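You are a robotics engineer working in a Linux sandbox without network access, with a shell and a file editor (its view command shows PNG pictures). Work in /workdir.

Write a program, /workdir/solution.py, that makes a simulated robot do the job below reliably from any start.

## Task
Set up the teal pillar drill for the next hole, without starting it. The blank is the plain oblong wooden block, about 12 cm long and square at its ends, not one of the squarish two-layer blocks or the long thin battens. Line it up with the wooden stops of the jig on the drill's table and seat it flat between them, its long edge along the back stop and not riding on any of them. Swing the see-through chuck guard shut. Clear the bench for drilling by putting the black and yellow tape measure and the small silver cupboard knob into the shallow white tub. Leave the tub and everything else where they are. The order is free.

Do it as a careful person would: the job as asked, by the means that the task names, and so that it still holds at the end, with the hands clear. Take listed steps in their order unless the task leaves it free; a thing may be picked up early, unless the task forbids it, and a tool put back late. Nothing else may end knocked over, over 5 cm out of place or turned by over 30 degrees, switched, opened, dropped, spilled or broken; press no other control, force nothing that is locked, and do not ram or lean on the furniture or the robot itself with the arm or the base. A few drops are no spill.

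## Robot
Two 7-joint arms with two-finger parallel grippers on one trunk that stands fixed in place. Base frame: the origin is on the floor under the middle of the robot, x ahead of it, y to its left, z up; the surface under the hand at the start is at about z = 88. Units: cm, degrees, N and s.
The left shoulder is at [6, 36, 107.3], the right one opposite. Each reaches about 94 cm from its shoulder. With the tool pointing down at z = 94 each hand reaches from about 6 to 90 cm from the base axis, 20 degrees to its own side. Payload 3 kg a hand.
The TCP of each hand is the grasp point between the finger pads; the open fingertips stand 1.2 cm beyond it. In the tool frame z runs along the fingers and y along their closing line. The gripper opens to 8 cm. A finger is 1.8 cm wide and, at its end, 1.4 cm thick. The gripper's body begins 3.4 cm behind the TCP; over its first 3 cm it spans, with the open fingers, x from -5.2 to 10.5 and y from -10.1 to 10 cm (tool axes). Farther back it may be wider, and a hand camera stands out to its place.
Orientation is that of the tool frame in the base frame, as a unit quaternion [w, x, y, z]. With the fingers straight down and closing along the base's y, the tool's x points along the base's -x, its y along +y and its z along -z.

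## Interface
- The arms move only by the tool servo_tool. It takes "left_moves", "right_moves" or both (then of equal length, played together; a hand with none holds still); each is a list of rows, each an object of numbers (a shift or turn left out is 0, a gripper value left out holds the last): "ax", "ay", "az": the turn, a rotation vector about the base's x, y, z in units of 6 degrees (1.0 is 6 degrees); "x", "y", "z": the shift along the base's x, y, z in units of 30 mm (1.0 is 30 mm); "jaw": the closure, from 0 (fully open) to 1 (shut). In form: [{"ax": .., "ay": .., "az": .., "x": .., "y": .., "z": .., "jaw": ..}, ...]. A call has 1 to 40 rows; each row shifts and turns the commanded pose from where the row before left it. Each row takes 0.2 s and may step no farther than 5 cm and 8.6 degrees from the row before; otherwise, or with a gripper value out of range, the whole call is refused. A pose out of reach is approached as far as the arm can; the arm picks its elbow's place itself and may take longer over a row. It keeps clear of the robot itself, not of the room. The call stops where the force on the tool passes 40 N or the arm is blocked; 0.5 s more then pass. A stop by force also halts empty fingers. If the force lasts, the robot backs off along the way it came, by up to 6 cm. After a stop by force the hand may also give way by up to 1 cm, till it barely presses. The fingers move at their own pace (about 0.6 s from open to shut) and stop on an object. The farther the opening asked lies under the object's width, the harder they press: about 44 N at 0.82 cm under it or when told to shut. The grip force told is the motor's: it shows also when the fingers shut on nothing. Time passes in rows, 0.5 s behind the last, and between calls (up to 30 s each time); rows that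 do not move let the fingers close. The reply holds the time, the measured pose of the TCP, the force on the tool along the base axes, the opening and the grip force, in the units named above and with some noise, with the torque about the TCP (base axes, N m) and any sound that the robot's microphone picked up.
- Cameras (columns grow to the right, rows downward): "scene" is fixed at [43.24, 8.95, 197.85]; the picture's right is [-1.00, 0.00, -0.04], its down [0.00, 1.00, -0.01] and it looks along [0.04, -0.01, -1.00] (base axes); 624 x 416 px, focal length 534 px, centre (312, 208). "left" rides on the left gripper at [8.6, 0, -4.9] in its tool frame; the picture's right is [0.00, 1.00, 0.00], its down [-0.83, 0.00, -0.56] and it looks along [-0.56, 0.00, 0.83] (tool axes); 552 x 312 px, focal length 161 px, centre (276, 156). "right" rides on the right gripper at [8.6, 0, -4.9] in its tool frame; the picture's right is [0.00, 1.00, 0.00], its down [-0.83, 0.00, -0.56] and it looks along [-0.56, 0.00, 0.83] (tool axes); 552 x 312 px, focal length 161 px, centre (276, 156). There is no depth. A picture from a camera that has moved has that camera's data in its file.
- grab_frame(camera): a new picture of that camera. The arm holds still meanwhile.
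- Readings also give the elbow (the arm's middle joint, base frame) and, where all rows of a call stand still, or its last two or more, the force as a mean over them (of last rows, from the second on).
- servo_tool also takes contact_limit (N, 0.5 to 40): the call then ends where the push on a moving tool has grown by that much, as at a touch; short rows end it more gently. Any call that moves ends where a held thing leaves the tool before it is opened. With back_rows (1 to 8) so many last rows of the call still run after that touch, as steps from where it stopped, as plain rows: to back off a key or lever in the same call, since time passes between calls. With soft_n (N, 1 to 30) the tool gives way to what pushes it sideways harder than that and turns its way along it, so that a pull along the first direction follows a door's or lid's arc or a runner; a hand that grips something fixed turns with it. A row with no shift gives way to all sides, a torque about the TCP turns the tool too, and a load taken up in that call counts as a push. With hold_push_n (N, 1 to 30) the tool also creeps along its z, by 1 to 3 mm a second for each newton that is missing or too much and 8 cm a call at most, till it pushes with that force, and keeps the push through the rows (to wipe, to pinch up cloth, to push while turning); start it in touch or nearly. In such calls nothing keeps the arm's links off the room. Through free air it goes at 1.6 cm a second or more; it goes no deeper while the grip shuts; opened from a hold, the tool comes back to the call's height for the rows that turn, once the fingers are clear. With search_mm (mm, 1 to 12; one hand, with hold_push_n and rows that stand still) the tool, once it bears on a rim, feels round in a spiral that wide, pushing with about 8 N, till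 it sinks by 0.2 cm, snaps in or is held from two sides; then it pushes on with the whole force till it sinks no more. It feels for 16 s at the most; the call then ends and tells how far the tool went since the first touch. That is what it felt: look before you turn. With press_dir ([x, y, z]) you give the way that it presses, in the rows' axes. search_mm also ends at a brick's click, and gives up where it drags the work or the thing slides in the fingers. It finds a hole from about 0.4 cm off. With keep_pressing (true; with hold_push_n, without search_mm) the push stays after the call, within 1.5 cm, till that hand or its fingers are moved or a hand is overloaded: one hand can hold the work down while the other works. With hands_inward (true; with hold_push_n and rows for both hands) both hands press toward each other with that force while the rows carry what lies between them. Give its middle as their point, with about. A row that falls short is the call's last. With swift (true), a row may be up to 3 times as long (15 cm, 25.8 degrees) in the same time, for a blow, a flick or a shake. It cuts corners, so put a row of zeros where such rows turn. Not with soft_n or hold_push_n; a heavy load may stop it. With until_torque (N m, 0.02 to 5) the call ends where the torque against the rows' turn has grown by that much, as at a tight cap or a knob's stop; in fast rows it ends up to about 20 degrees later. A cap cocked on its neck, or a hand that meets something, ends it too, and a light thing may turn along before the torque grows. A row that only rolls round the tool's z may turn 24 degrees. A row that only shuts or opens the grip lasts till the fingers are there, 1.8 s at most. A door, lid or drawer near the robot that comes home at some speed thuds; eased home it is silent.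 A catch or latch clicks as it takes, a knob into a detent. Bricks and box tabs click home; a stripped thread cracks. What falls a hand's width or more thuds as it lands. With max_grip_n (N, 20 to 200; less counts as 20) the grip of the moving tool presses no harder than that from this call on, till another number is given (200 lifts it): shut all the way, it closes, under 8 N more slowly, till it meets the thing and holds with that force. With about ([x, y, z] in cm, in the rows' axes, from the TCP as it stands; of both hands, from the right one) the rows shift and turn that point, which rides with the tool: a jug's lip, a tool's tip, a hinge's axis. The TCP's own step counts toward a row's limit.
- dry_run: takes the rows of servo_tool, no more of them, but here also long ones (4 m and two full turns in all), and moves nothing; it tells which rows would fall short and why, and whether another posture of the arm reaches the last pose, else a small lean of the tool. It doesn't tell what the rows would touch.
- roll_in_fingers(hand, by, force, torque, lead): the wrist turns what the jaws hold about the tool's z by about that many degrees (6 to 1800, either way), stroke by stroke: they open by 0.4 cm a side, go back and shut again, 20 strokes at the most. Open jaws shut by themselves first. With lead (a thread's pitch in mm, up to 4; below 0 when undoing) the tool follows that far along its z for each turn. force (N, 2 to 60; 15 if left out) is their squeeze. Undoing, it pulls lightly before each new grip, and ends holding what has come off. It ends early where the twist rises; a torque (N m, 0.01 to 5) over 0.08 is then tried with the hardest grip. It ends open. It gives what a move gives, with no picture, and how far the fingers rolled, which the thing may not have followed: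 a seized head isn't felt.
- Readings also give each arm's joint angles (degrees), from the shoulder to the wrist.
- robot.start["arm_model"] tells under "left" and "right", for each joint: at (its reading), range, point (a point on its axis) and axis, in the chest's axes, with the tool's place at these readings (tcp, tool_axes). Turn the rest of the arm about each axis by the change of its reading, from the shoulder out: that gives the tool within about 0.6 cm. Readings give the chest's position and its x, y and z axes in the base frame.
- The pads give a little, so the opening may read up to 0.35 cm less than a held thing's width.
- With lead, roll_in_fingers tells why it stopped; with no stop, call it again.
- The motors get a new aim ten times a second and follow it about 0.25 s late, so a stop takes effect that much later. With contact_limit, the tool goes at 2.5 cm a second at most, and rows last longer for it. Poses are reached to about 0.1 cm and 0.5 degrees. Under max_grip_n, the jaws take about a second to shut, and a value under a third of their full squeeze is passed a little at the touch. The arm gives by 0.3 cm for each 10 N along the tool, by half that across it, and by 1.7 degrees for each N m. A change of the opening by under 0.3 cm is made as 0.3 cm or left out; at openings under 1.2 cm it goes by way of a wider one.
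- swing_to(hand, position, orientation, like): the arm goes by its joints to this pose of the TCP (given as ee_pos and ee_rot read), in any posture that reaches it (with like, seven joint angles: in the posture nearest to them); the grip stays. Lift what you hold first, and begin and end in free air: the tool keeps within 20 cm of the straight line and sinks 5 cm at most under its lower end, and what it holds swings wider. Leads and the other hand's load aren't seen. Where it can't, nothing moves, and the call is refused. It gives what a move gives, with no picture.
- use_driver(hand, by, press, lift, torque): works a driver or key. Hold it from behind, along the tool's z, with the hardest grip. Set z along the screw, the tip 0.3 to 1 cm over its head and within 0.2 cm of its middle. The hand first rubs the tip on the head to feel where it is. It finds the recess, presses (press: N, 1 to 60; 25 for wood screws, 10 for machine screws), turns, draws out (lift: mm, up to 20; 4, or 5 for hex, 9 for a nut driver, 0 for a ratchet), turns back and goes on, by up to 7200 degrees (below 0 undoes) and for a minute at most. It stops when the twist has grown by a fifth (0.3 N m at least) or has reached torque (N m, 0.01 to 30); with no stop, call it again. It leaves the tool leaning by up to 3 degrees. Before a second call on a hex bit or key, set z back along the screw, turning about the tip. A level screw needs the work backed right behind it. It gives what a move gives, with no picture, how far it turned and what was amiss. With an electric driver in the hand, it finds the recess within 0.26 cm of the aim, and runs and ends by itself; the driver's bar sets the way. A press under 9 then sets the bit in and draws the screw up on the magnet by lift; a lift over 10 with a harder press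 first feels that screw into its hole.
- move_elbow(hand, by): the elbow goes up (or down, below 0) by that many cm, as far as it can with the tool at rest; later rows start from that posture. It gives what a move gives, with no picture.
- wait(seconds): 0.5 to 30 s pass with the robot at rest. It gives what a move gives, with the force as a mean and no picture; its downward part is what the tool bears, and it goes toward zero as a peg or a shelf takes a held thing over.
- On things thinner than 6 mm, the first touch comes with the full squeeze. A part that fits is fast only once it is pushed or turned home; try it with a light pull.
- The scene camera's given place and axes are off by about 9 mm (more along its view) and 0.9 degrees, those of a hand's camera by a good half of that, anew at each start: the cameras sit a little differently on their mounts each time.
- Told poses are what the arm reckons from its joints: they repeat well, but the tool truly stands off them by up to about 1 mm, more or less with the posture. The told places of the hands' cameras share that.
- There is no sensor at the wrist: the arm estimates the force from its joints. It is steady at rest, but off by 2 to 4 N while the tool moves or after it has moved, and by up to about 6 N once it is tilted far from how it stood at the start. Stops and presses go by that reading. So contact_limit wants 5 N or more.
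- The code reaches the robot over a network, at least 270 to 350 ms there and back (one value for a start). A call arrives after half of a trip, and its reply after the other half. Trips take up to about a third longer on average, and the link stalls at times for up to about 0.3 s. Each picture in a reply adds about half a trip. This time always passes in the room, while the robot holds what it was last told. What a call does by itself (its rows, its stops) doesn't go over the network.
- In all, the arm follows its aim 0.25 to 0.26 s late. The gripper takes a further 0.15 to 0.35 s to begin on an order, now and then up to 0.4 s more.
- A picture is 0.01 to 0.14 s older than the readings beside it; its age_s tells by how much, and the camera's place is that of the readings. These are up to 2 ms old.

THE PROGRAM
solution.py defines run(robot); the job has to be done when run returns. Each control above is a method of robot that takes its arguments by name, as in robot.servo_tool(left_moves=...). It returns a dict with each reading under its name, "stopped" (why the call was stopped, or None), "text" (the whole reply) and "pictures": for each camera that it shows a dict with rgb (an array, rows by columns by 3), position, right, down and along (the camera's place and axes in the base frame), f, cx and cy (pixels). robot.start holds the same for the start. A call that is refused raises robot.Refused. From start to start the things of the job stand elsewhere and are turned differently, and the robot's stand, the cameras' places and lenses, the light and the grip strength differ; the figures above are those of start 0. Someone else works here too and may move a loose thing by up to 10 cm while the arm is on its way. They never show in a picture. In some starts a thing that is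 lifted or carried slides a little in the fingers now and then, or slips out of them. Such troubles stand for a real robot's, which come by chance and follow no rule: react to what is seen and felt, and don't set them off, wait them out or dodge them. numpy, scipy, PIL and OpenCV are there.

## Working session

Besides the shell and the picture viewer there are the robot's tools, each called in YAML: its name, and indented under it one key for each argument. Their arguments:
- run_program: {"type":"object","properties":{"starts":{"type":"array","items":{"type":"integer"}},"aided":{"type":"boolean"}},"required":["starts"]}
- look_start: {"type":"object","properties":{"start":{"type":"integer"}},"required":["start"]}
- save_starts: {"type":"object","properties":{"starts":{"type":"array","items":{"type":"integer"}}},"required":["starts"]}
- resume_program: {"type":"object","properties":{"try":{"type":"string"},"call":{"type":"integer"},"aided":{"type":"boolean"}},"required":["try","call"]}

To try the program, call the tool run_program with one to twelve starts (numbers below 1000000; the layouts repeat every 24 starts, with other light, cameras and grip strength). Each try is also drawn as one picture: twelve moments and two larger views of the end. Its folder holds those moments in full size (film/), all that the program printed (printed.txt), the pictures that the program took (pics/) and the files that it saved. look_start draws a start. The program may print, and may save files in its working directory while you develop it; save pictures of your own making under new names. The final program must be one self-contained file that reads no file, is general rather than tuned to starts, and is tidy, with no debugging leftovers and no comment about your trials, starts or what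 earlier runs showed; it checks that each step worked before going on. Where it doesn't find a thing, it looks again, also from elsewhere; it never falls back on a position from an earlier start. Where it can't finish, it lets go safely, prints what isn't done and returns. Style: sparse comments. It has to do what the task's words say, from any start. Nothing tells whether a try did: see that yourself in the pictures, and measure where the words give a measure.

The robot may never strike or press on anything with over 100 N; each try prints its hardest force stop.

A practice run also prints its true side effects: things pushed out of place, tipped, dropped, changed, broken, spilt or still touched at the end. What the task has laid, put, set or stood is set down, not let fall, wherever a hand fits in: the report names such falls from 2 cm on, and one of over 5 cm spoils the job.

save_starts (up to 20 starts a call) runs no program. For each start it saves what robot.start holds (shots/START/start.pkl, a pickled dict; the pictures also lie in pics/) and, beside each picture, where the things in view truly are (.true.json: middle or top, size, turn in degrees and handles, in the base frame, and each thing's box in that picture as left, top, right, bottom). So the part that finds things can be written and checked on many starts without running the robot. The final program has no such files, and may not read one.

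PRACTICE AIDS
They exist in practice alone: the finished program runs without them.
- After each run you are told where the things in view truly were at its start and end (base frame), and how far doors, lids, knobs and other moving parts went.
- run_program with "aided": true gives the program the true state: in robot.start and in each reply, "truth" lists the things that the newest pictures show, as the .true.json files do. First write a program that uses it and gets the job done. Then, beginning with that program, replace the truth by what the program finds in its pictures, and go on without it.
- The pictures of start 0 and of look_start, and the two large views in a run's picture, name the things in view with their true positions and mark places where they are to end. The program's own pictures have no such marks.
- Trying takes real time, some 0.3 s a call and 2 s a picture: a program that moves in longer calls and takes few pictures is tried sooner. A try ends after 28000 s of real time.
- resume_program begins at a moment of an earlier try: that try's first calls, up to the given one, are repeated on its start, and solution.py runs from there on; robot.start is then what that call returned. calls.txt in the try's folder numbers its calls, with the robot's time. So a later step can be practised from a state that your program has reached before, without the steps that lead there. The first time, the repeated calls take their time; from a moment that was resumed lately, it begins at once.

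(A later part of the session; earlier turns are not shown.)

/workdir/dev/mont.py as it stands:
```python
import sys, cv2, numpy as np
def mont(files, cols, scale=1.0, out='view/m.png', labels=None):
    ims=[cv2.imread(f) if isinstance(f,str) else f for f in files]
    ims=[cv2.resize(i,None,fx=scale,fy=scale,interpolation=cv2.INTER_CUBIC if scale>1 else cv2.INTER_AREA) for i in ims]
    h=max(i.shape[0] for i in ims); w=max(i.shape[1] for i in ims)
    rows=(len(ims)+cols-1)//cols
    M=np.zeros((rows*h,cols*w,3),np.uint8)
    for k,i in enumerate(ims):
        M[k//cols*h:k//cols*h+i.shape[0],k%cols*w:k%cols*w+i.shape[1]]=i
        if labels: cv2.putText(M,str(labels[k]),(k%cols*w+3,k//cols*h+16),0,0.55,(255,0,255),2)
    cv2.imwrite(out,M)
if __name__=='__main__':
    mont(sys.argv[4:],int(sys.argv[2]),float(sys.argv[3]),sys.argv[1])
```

View /workdir/view/a.png

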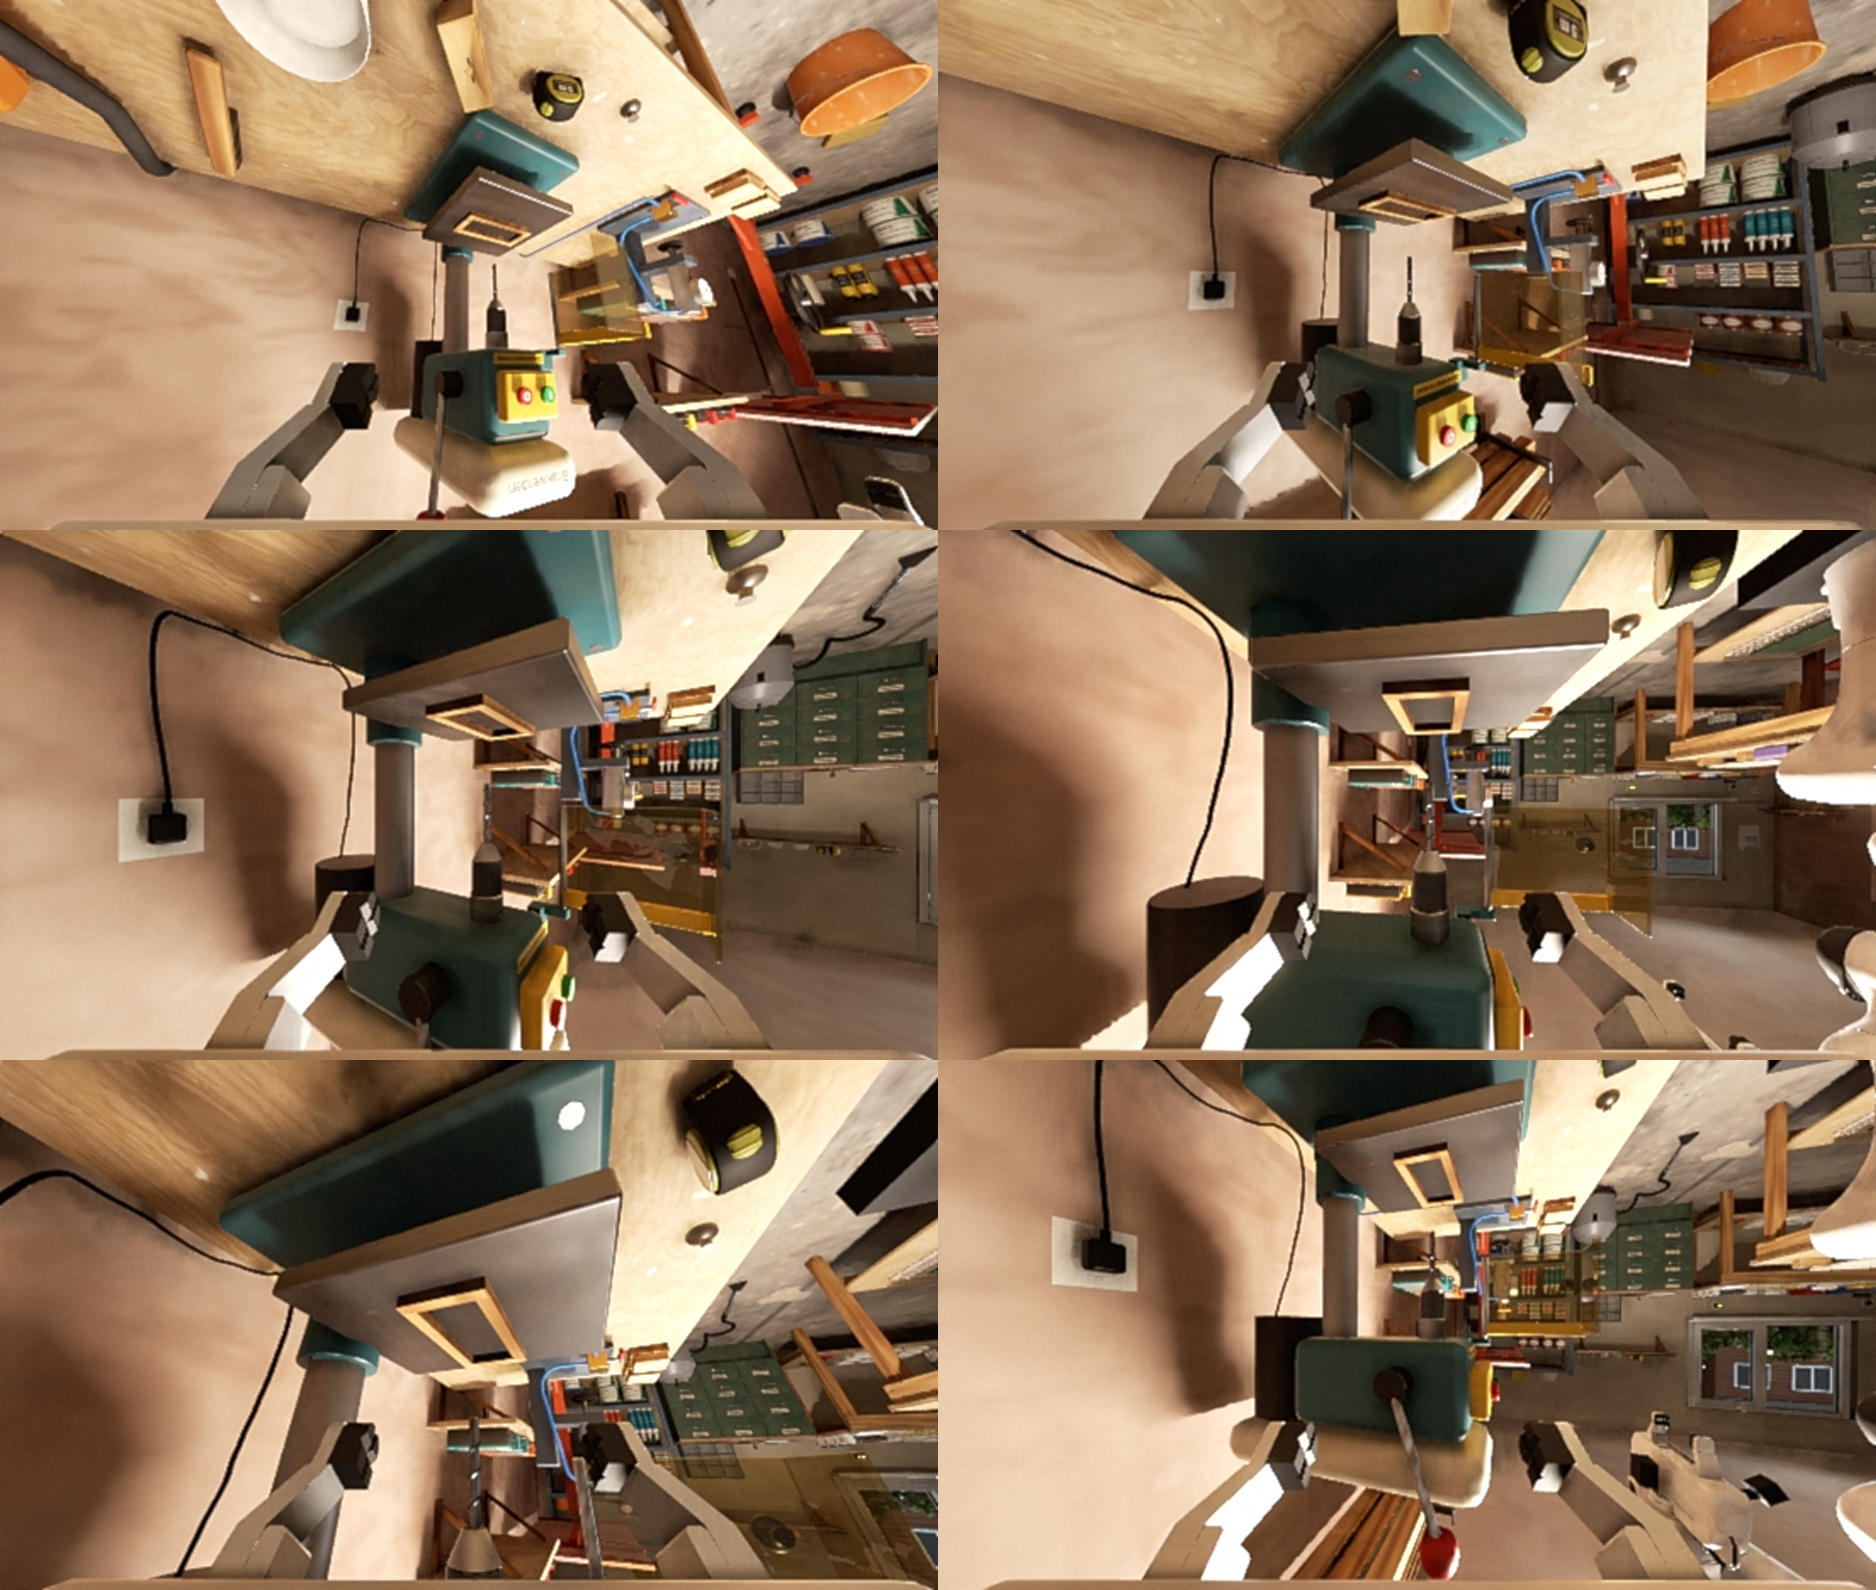

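View /workdir/view/b.png

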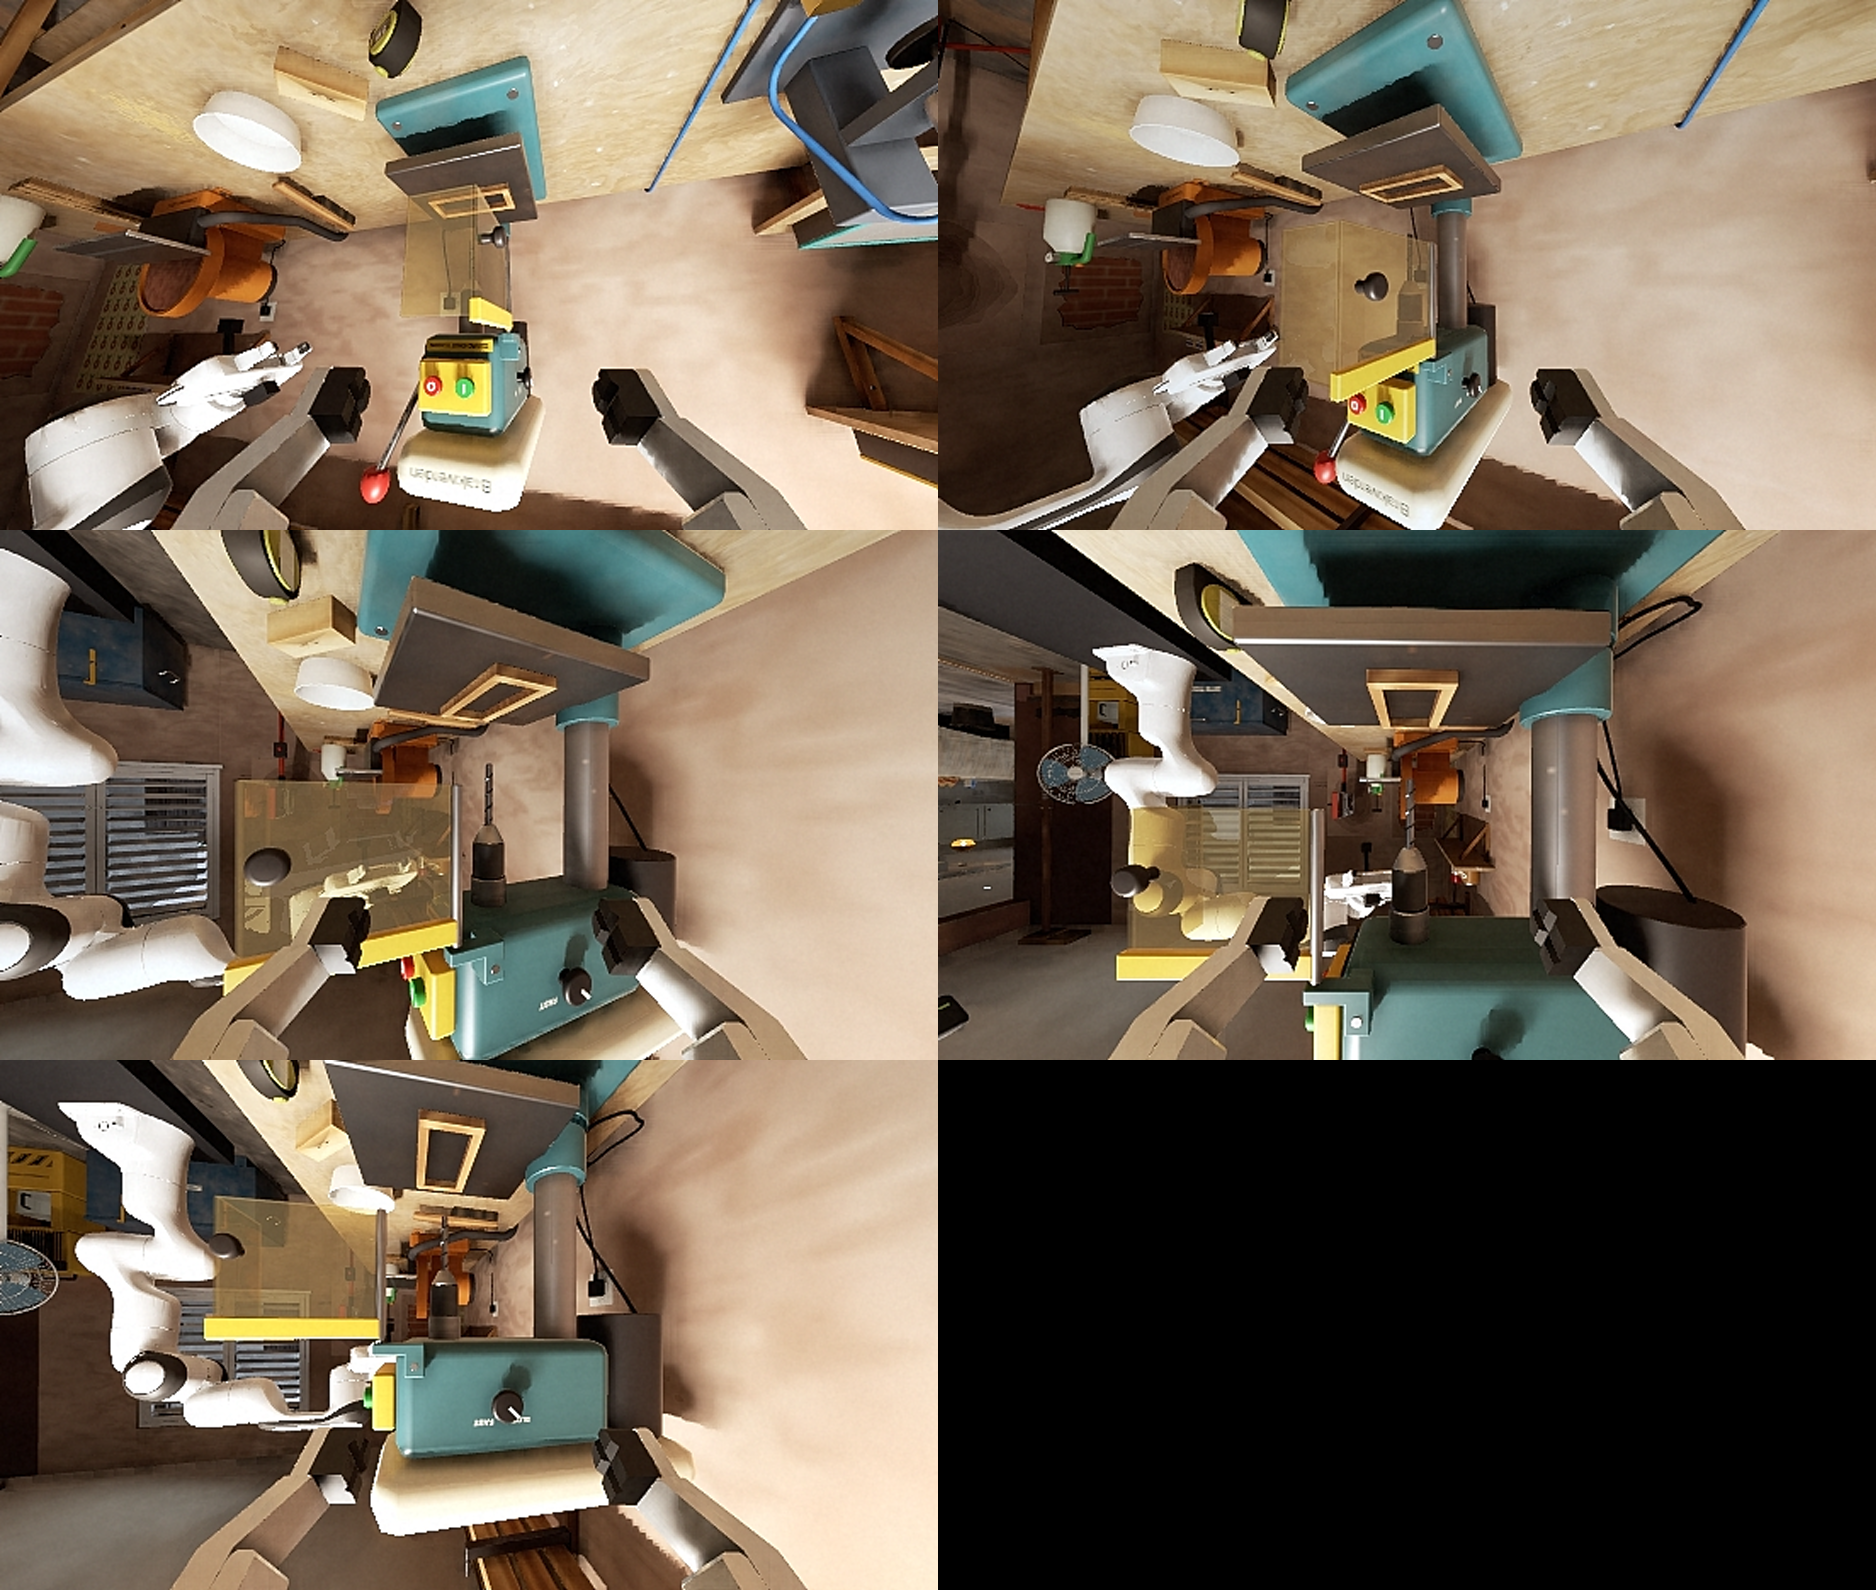

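View /workdir/runs/003_start0/film.png

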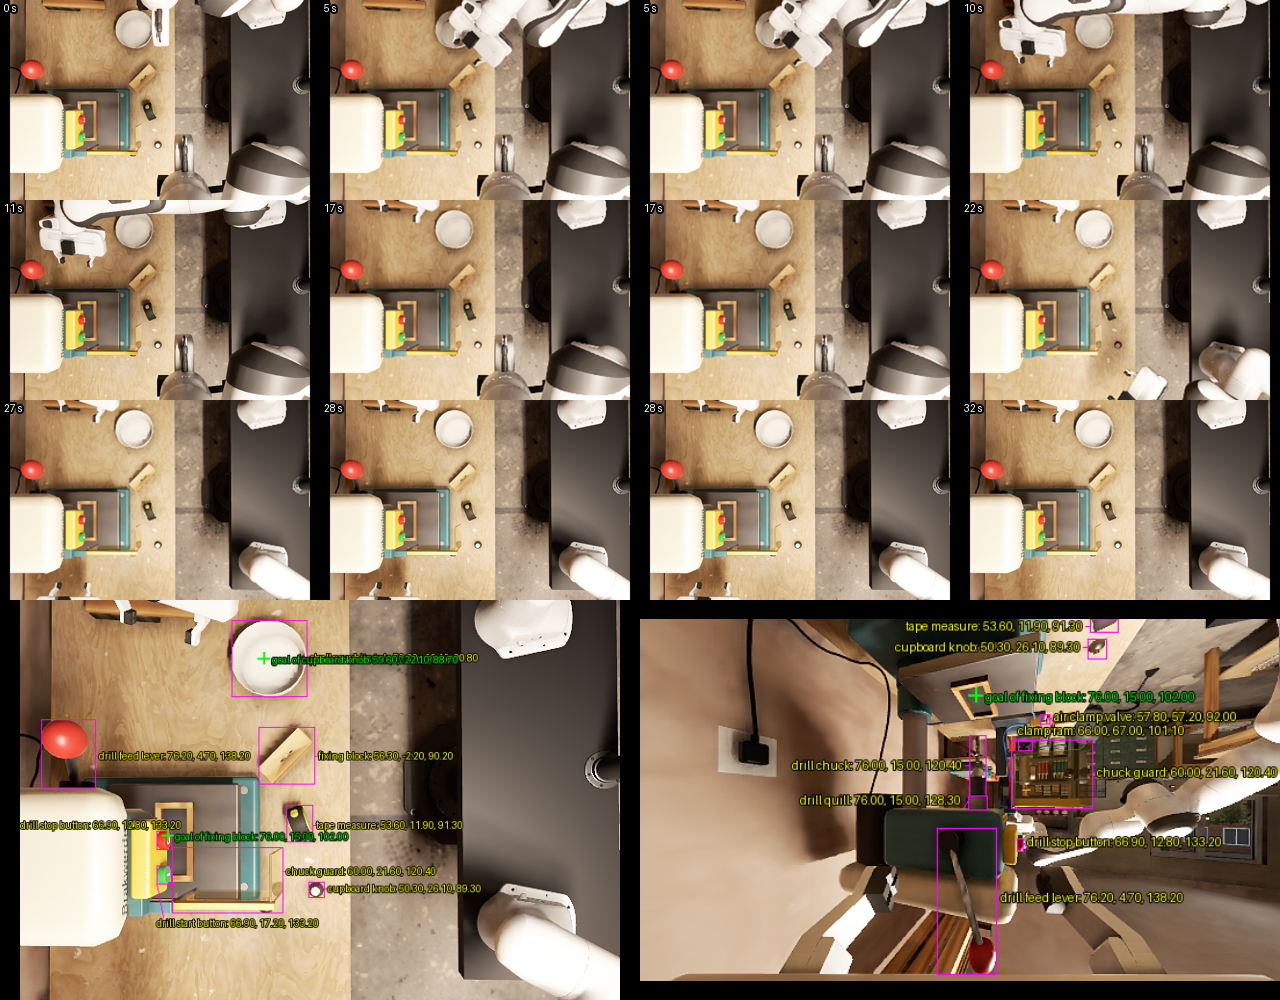

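```bash
cd /workdir; cat > dev/tri.py <<'E'
import json,numpy as np,cv2
def load(path):
    j=json.load(open(path+'.json')); d={k:np.array(v) for k,v in j.items()}; d['rgb']=cv2.imread(path+'.png')[...,::-1].copy(); return d
def ray(c,px):
    d=c['along']+c['right']*(px[0]-c['cx'])/c['f']+c['down']*(px[1]-c['cy'])/c['f']; return d/np.linalg.norm(d)
def tri(obs):
    A=np.zeros((3,3)); b=np.zeros(3)
    for c,px in obs:
        d=ray(c,px); M=np.eye(3)-np.outer(d,d); A+=M; b+=M@c['position']
    p=np.linalg.solve(A,b); return p,[round(float(np.linalg.norm(np.cross(ray(c,px),p-c['position']))),2) for c,px in obs]
E
python3 - <<'E'
import sys; sys.path.insert(0,'dev')
from tri import *
P='runs/003_start0/pics/'
R=[load(P+n+'_right') for n in ('002','006','008','010','014','017')]
L=[load(P+n+'_left') for n in ('019','022','024','027','030')]
def r(x,y): k=int(y//530)*2+int(x//938); return R[k],((x%938)/1.7,(y%530)/1.7)
def l(x,y): k=int(y//530)*2+int(x//938); return L[k],((x%938)/1.7,(y%530)/1.7)
pts={'table FR top':[r(1608,641),r(621,1195),r(574,648),l(372,704),l(1304,173)],
'table FR bot':[r(1607,610),r(612,1166),r(568,618)],
'table BR top':[r(1253,668),r(275,1296),r(345,709)],
'table FL top':[r(607,1345),r(601,720),l(410,608),l(1234,642),l(1441,124)],
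'table BL top':[l(648,680),l(1609,646),l(1500,192)],
'jig FR out':[r(1468,691),r(487,1289),l(440,712)],
'jig FR out bot':[r(1466,679),r(485,1276)],
'jig BR out':[r(1383,694),r(398,1311)],
'jig FL out':[l(1367,682),l(499,672),r(524,1357)],
'jig BL out':[l(1457,682),l(556,686)],
'bit tip':[r(1409,257),r(474,1417),l(489,764),l(1410,780)],
'chuck bot':[r(1409,303),r(472,1531),l(488,824),l(1410,848),r(1430,849)],
'quill top':[l(488,903),l(1409,937),r(1432,935)],
'hinge bot':[l(457,786),l(1316,810),l(381,1211)],
'hinge top':[l(458,946),l(1316,983),l(381,1340)],
'guard knob':[l(267,867),l(1128,882),l(226,1245),l(1375,287)],
'guard corner bot':[l(236,783),l(1133,808),l(216,1198),l(1335,222)],
'wing end bot':[l(1284,231),l(408,191),r(1652,812)],
'wing end top':[l(1281,364),l(402,312),r(1651,936)],
'bar end top':[l(1117,978),l(205,1337),l(226,985),l(1336,396)],
'bar end bot':[l(1118,953),l(205,1320),l(1332,376)],
'column base':[l(586,724),l(1565,716),r(394,741),r(1290,725)],
'ball':[r(1437,1553),l(374,486),l(1325,466)],
'base FL':[l(527,60),l(1450,-5)],
'bolt FR':[r(1412,74),r(571,1114),l(398,124),l(1311,105)],
'bolt FL':[r(1504,123),l(513,93),l(1434,41)],
'red':[r(524,396),r(1449,438),l(432,386),l(1356,405)],
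'green':[r(549,395),r(1470,422),l(465,388),l(1384,412)],
'socket':[r(167,828),r(1104,1254),l(1299,1290) if 0 else l(1620,815)],
'motor bot':[r(1207,890),l(1668,905)],
'cup knob top':[r(746,598),r(1618,88)],
'cup knob dome':[r(746,578),r(1620,69),r(702,1235)],
}
for n,o in pts.items():
    p,e=tri(o); print(f'{n:18s}',(p-[76,15,0]).round(2),e)
E
```

```text
table FR top       [-11.96  -9.75 102.12] [0.33, 0.21, 0.32, 0.35, 0.28]
table FR bot       [-11.9  -10.39 100.47] [0.02, 0.14, 0.12]
table BR top       [ 12.57  -9.75 102.18] [0.12, 0.19, 0.09]
table FL top       [-11.7   11.14 101.9 ] [0.82, 0.24, 0.09, 0.47, 0.48]
table BL top       [ 13.36  11.24 102.03] [0.02, 0.23, 0.24]
jig FR out         [ -3.67  -5.73 103.08] [0.32, 0.25, 0.18]
jig FR out bot     [ -3.73  -6.9  102.71] [0.17, 0.17]
jig BR out         [  3.2   -6.39 103.5 ] [0.0, 0.0]
jig FL out         [ -3.14   7.95 103.12] [0.3, 0.28, 0.47]
jig BL out         [  4.01   7.8  103.17] [0.1, 0.1]
bit tip            [  0.24   0.94 110.48] [0.35, 0.47, 0.06, 0.27]
chuck bot          [9.0000e-02 7.0000e-01 1.1772e+02] [0.31, 0.1, 0.24, 0.49, 0.48]
quill top          [2.0000e-02 6.0000e-01 1.2688e+02] [0.23, 0.46, 0.66]
hinge bot          [ -6.85   7.9  113.28] [0.07, 0.03, 0.04]
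hinge top          [ -6.81   8.14 126.4 ] [0.16, 0.09, 0.11]
guard knob         [-19.43   9.63 118.18] [0.12, 0.08, 0.23, 0.07]
guard corner bot   [-21.47   7.3  113.22] [0.17, 0.08, 0.15, 0.04]
wing end bot       [-22.24   1.33 113.41] [0.37, 0.38, 0.23]
wing end top       [-21.17   0.27 125.2 ] [0.19, 0.26, 0.37]
bar end top        [-21.83   7.94 125.82] [0.21, 0.06, 0.35, 0.1]
bar end bot        [-22.03   7.76 124.38] [0.09, 0.04, 0.12]
column base        [ 16.23   0.99 103.82] [0.14, 0.2, 0.14, 0.16]
ball               [ -4.15 -12.99 147.59] [0.04, 0.31, 0.3]
base FL            [-15.8   26.47 114.74] [18.59, 18.59]
bolt FR            [-11.04  -9.12  92.1 ] [0.41, 0.06, 0.3, 0.15]
bolt FL            [-10.51  10.4   90.75] [1.05, 0.54, 0.62]
red                [ -9.29  -1.79 133.41] [0.11, 0.2, 0.03, 0.11]
green              [ -9.28   2.74 133.31] [0.15, 0.12, 0.11, 0.2]
socket             [ 37.96 -19.05 115.95] [0.49, 0.1, 0.59]
motor bot          [ 27.04   0.99 123.51] [0.23, 0.23]
cup knob top       [-25.42  10.77  91.58] [0.12, 0.12]
cup knob dome      [-25.6   11.5   88.99] [0.04, 0.04, 0.01]
```

```bash
cd /workdir; python3 - <<'E'
import sys; sys.path.insert(0,'dev')
import cv2
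from mont import mont
P='runs/003_start0/pics/'
a=cv2.imread(P+'014_right.png')[110:200,215:335]; b=cv2.imread(P+'027_left.png')[50:140,220:340]; c=cv2.imread(P+'024_left.png')[50:140,230:350]; d=cv2.imread(P+'010_right.png')[50:140,230:350]
mont([x[::-1,::-1] for x in (a,b,c,d)],2,7,'view/a.png')
E
```

```text
(no output)
```

View /workdir/view/a.png

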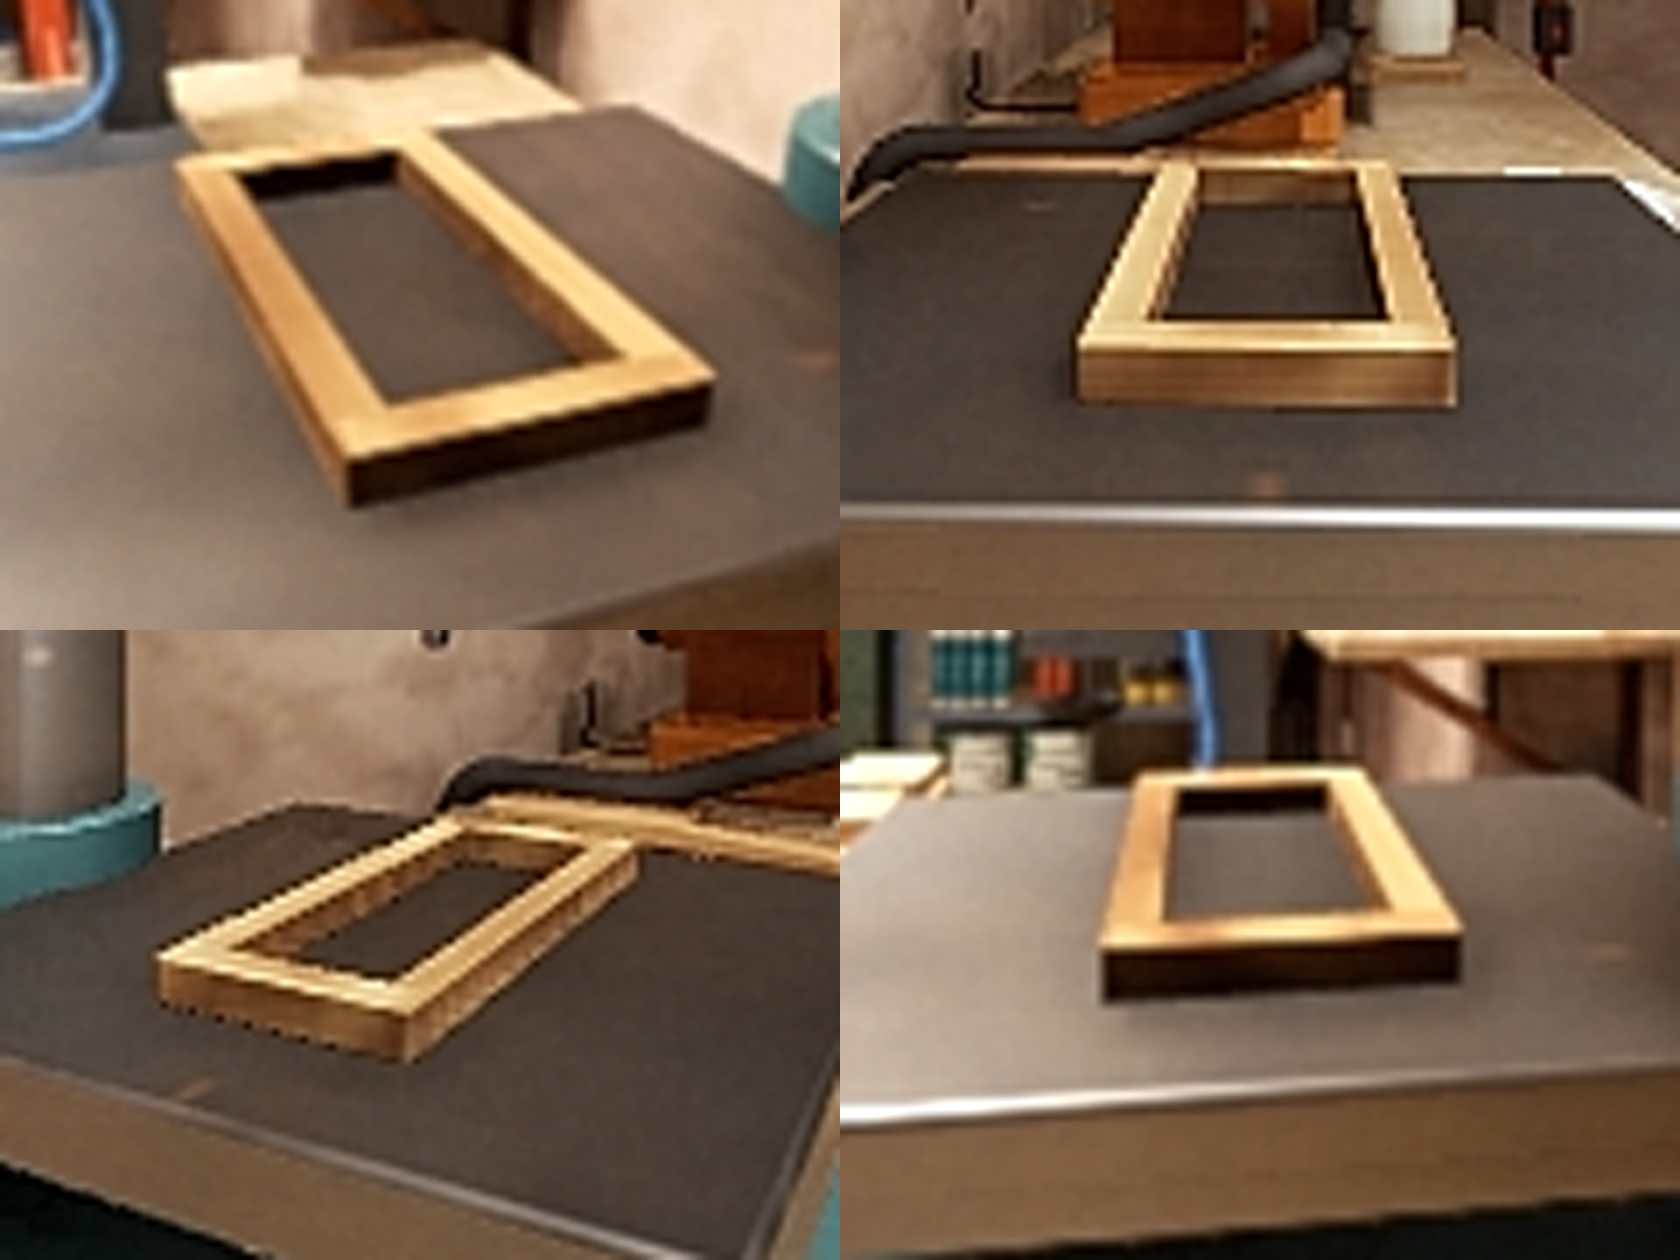

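```bash
cd /workdir; cat > dev/ba.py <<'E'
import sys; sys.path.insert(0,'dev')
from tri import *
from scipy.spatial.transform import Rotation as Rot
from scipy.optimize import least_squares
from mont import mont
def cam(c,m):
    R=np.c_[c['right'],c['down'],c['along']]
    return c['position']+R@m[:3],R@Rot.from_rotvec(np.radians(m[3:])).as_matrix()
def proj(c,m,p):
    P,R=cam(c,m); q=(p-P)@R; z=np.maximum(q[:,2:],0.5)
    return q[:,:2]/z*c['f']+[c['cx']-.5,c['cy']-.5],q[:,2]
def rect(u0,u1,v0,v1,z): 
    c=[(u0,v0,z),(u1,v0,z),(u1,v1,z),(u0,v1,z)]; return [(c[i],c[(i+1)%4]) for i in range(4)]
names=dict(t=1.2,h=1.2,tu0=-12,tu1=12.5,tv=10.5,tz=100,bu0=-14,bu1=23,bv=11.5,bz=92,cu=16,cr=2.5,wall=38,front=-33,yu=-8.2,yv=4.7,yz0=129.5,yz1=137,hu=-7.3,hv=7.5,guardz=113,gu=-21.8)
def model(d):
    S=rect(-2.4,2.4,-6.2,6.2,102+d['h'])+rect(-2.4-d['t'],2.4+d['t'],-6.2-d['t'],6.2+d['t'],102+d['h'])
    S+=rect(-2.4-d['t'],2.4+d['t'],-6.2-d['t'],6.2+d['t'],102)+rect(-2.4,2.4,-6.2,6.2,102)
    S+=rect(d['tu0'],d['tu1'],-d['tv'],d['tv'],101.9)+rect(d['tu0'],d['tu1'],-d['tv'],d['tv'],d['tz'])
    S+=rect(d['bu0'],d['bu1'],-d['bv'],d['bv'],88)+rect(d['bu0'],d['bu1'],-d['bv'],d['bv'],d['bz'])
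    S+=[((d['front'],-70,88),(d['front'],50,88)),((d['wall'],-50,88),(d['wall'],50,88))]
    S+=[((d['yu'],-d['yv'],d['yz0']),(d['yu'],d['yv'],d['yz0'])),((d['yu'],-d['yv'],d['yz1']),(d['yu'],d['yv'],d['yz1']))]
    S+=[((0,0,110),(0,0,127)),((d['hu'],d['hv'],113),(d['hu'],d['hv'],126))]
    return np.array(S,float)+[76,15,0]
def boxes(d):
    t=d['t'];h=102+d['h']
    B=[(-2.4-t,-2.4,-6.2-t,6.2+t,102,h),(2.4,2.4+t,-6.2-t,6.2+t,102,h),(-2.4,2.4,-6.2-t,-6.2,102,h),(-2.4,2.4,6.2,6.2+t,102,h),(d['tu0'],d['tu1'],-d['tv'],d['tv'],d['tz'],101.9),(d['bu0'],d['bu1'],-d['bv'],d['bv'],88,d['bz'])]
    return np.array(B).reshape(-1,3,2)+np.array([76,15,0])[:,None]
def hidden(P,p,B):
    d=p-P; out=np.zeros(len(p),bool)
    for b in B:
        t0=(b[:,0]+.02-P)/d; t1=(b[:,1]-.02-P)/d
        a=np.minimum(t0,t1).max(1); e=np.maximum(t0,t1).min(1); out|=(a<e)&(a<1)&(e>0)
    return out
def draw(c,m,S,B,sc=3):
    im=cv2.resize(c['rgb'][...,::-1],None,fx=sc,fy=sc,interpolation=cv2.INTER_CUBIC)
    P,_=cam(c,m)
    for a,b in S:
        p=a+(b-a)*np.linspace(0,1,int(np.linalg.norm(b-a)*3)+2)[:,None]; px,z=proj(c,m,p)
        for q in px[(z>1)&~hidden(P,p,B)]:
            if abs(q).max()<2000: cv2.circle(im,tuple(int(round(x)) for x in (q+.5)*sc-.5),1,(255,0,255),-1)
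    return im
def hits(c,m,S,B,idx,rad):
    P,_=cam(c,m); img=cv2.GaussianBlur(c['rgb'].astype(np.float32),(0,0),0.6); out=[]
    for i in idx:
        a,b=S[i]; s=np.linspace(.08,.92,16); p=a+(b-a)*s[:,None]; px,z=proj(c,m,p); tg=proj(c,m,p+(b-a)*.001)[0]-px
        tg/=np.linalg.norm(tg,axis=1)[:,None]+1e-9; n=tg[:,::-1]*[1,-1]
        o=np.arange(-rad-1,rad+1.01,.25)
        g=px[:,None,None]+n[:,None,None]*o[None,:,None,None]+tg[:,None,None]*np.array([-1,0,1])[None,None,:,None]
        v=cv2.remap(img,g.reshape(16,-1,2).astype(np.float32),None,cv2.INTER_CUBIC).reshape(16,len(o),3,3).mean(2)
        gr=np.linalg.norm(v[:,4:]-v[:,:-4],axis=2); oo=o[2:-2]; k=(gr*np.exp(-(oo/rad)**2*.7)).argmax(1)
        ok=(z>2)&~hidden(P,p,B)&(px[:,0]>5)&(px[:,0]<2*c['cx']-5)&(px[:,1]>5)&(px[:,1]<2*c['cy']-5)
        for j in np.where(ok)[0]:
            kk=k[j]
            while 0<kk<len(oo)-1 and gr[j,kk]<max(gr[j,kk-1],gr[j,kk+1]): kk+=1 if gr[j,kk+1]>gr[j,kk-1] else -1
            if 0<kk<len(oo)-1 and gr[j,kk]>12:
                y=gr[j,kk-1:kk+2]; off=oo[kk]+.25*.5*(y[0]-y[2])/(y[0]-2*y[1]+y[2]-1e-9)
                out.append((i,s[j],*(px[j]+n[j]*off),*n[j]))
    return np.array(out)
if __name__=='__main__':
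    P='runs/003_start0/pics/'
    V=[(load(P+n+'_right'),0) for n in ('002','006','008','010','014','017')]+[(load(P+n+'_left'),1) for n in ('019','022','024','027','030')]
    V+=[(load('shots/0/pics/000_right'),0),(load('shots/0/pics/000_left'),1),(load('shots/0/pics/000_scene'),2)]
    x=np.r_[list(names.values()),np.zeros(18)]; n=len(names); x0=x.copy()
    def un(x): return dict(zip(names,x[:n])),x[n:].reshape(3,6)
    for it,rad in enumerate([8,6,5,4,3,3,2,2,1.5]):
        d,M=un(x); S=model(d); B=boxes(d)
        idx=list(range(16,24))+[32] if it<2 else list(range(24))+[32]
        H=[hits(c,M[k],S,B,idx,rad) for c,k in V]
        def res(x):
            d,M=un(x); S=model(d); r=[]
            for (c,k),h in zip(V,H):
                i=h[:,0].astype(int); p=S[i,0]+(S[i,1]-S[i,0])*h[:,1:2]
                r.append(((proj(c,M[k],p)[0]-h[:,2:4])*h[:,4:6]).sum(1))
            return np.r_[np.concatenate(r),(x-x0)[:n]*.5,(x-x0)[n:]*1.5]
        s=least_squares(res,x,loss='soft_l1' if it<4 else 'cauchy',f_scale=.3); x=s.x
        print(rad,np.median(abs(s.fun)).round(2),{k:round(float(v),2) for k,v in list(un(x)[0].items())[:6]},round(un(x)[0]['front'],1))
    d,M=un(x); print(M.round(2)); np.save('dev/mount0.npy',M)
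    S=model(d);B=boxes(d)
    mont([draw(c,M[k],S,B,2.0) for c,k in [V[i] for i in (1,4,7,8)]],2,.85,'view/a.png')
    mont([draw(c,M[k],S,B,2.0) for c,k in [V[i] for i in (5,11,12,13)]],2,.8,'view/b.png')
E
python3 dev/ba.py
```

```text
8 0.41 {'t': 1.2, 'h': 1.2, 'tu0': -11.93, 'tu1': 12.83, 'tv': 10.88, 'tz': 99.62} -33.0
6 0.33 {'t': 1.2, 'h': 1.2, 'tu0': -11.9, 'tu1': 12.79, 'tv': 10.89, 'tz': 99.57} -33.0
5 0.49 {'t': 1.15, 'h': 0.95, 'tu0': -11.87, 'tu1': 12.37, 'tv': 10.84, 'tz': 99.51} -33.0
4 0.53 {'t': 1.11, 'h': 0.9, 'tu0': -11.87, 'tu1': 12.26, 'tv': 10.82, 'tz': 99.51} -33.1
3 0.28 {'t': 1.2, 'h': 1.04, 'tu0': -11.83, 'tu1': 12.56, 'tv': 10.8, 'tz': 99.5} -33.0
3 0.24 {'t': 1.21, 'h': 1.05, 'tu0': -11.84, 'tu1': 12.58, 'tv': 10.81, 'tz': 99.5} -33.0
2 0.21 {'t': 1.21, 'h': 1.06, 'tu0': -11.85, 'tu1': 12.58, 'tv': 10.82, 'tz': 99.5} -33.0
2 0.21 {'t': 1.21, 'h': 1.06, 'tu0': -11.85, 'tu1': 12.58, 'tv': 10.82, 'tz': 99.5} -33.0
1.5 0.2 {'t': 1.21, 'h': 1.06, 'tu0': -11.85, 'tu1': 12.59, 'tv': 10.82, 'tz': 99.5} -33.0
[[-0.35 -0.54 -0.69  0.07 -0.23  0.1 ]
 [-0.42 -0.51  0.34 -0.37 -0.22 -0.37]
 [-8.93  0.06  6.36 -0.05  4.16  0.02]]
```

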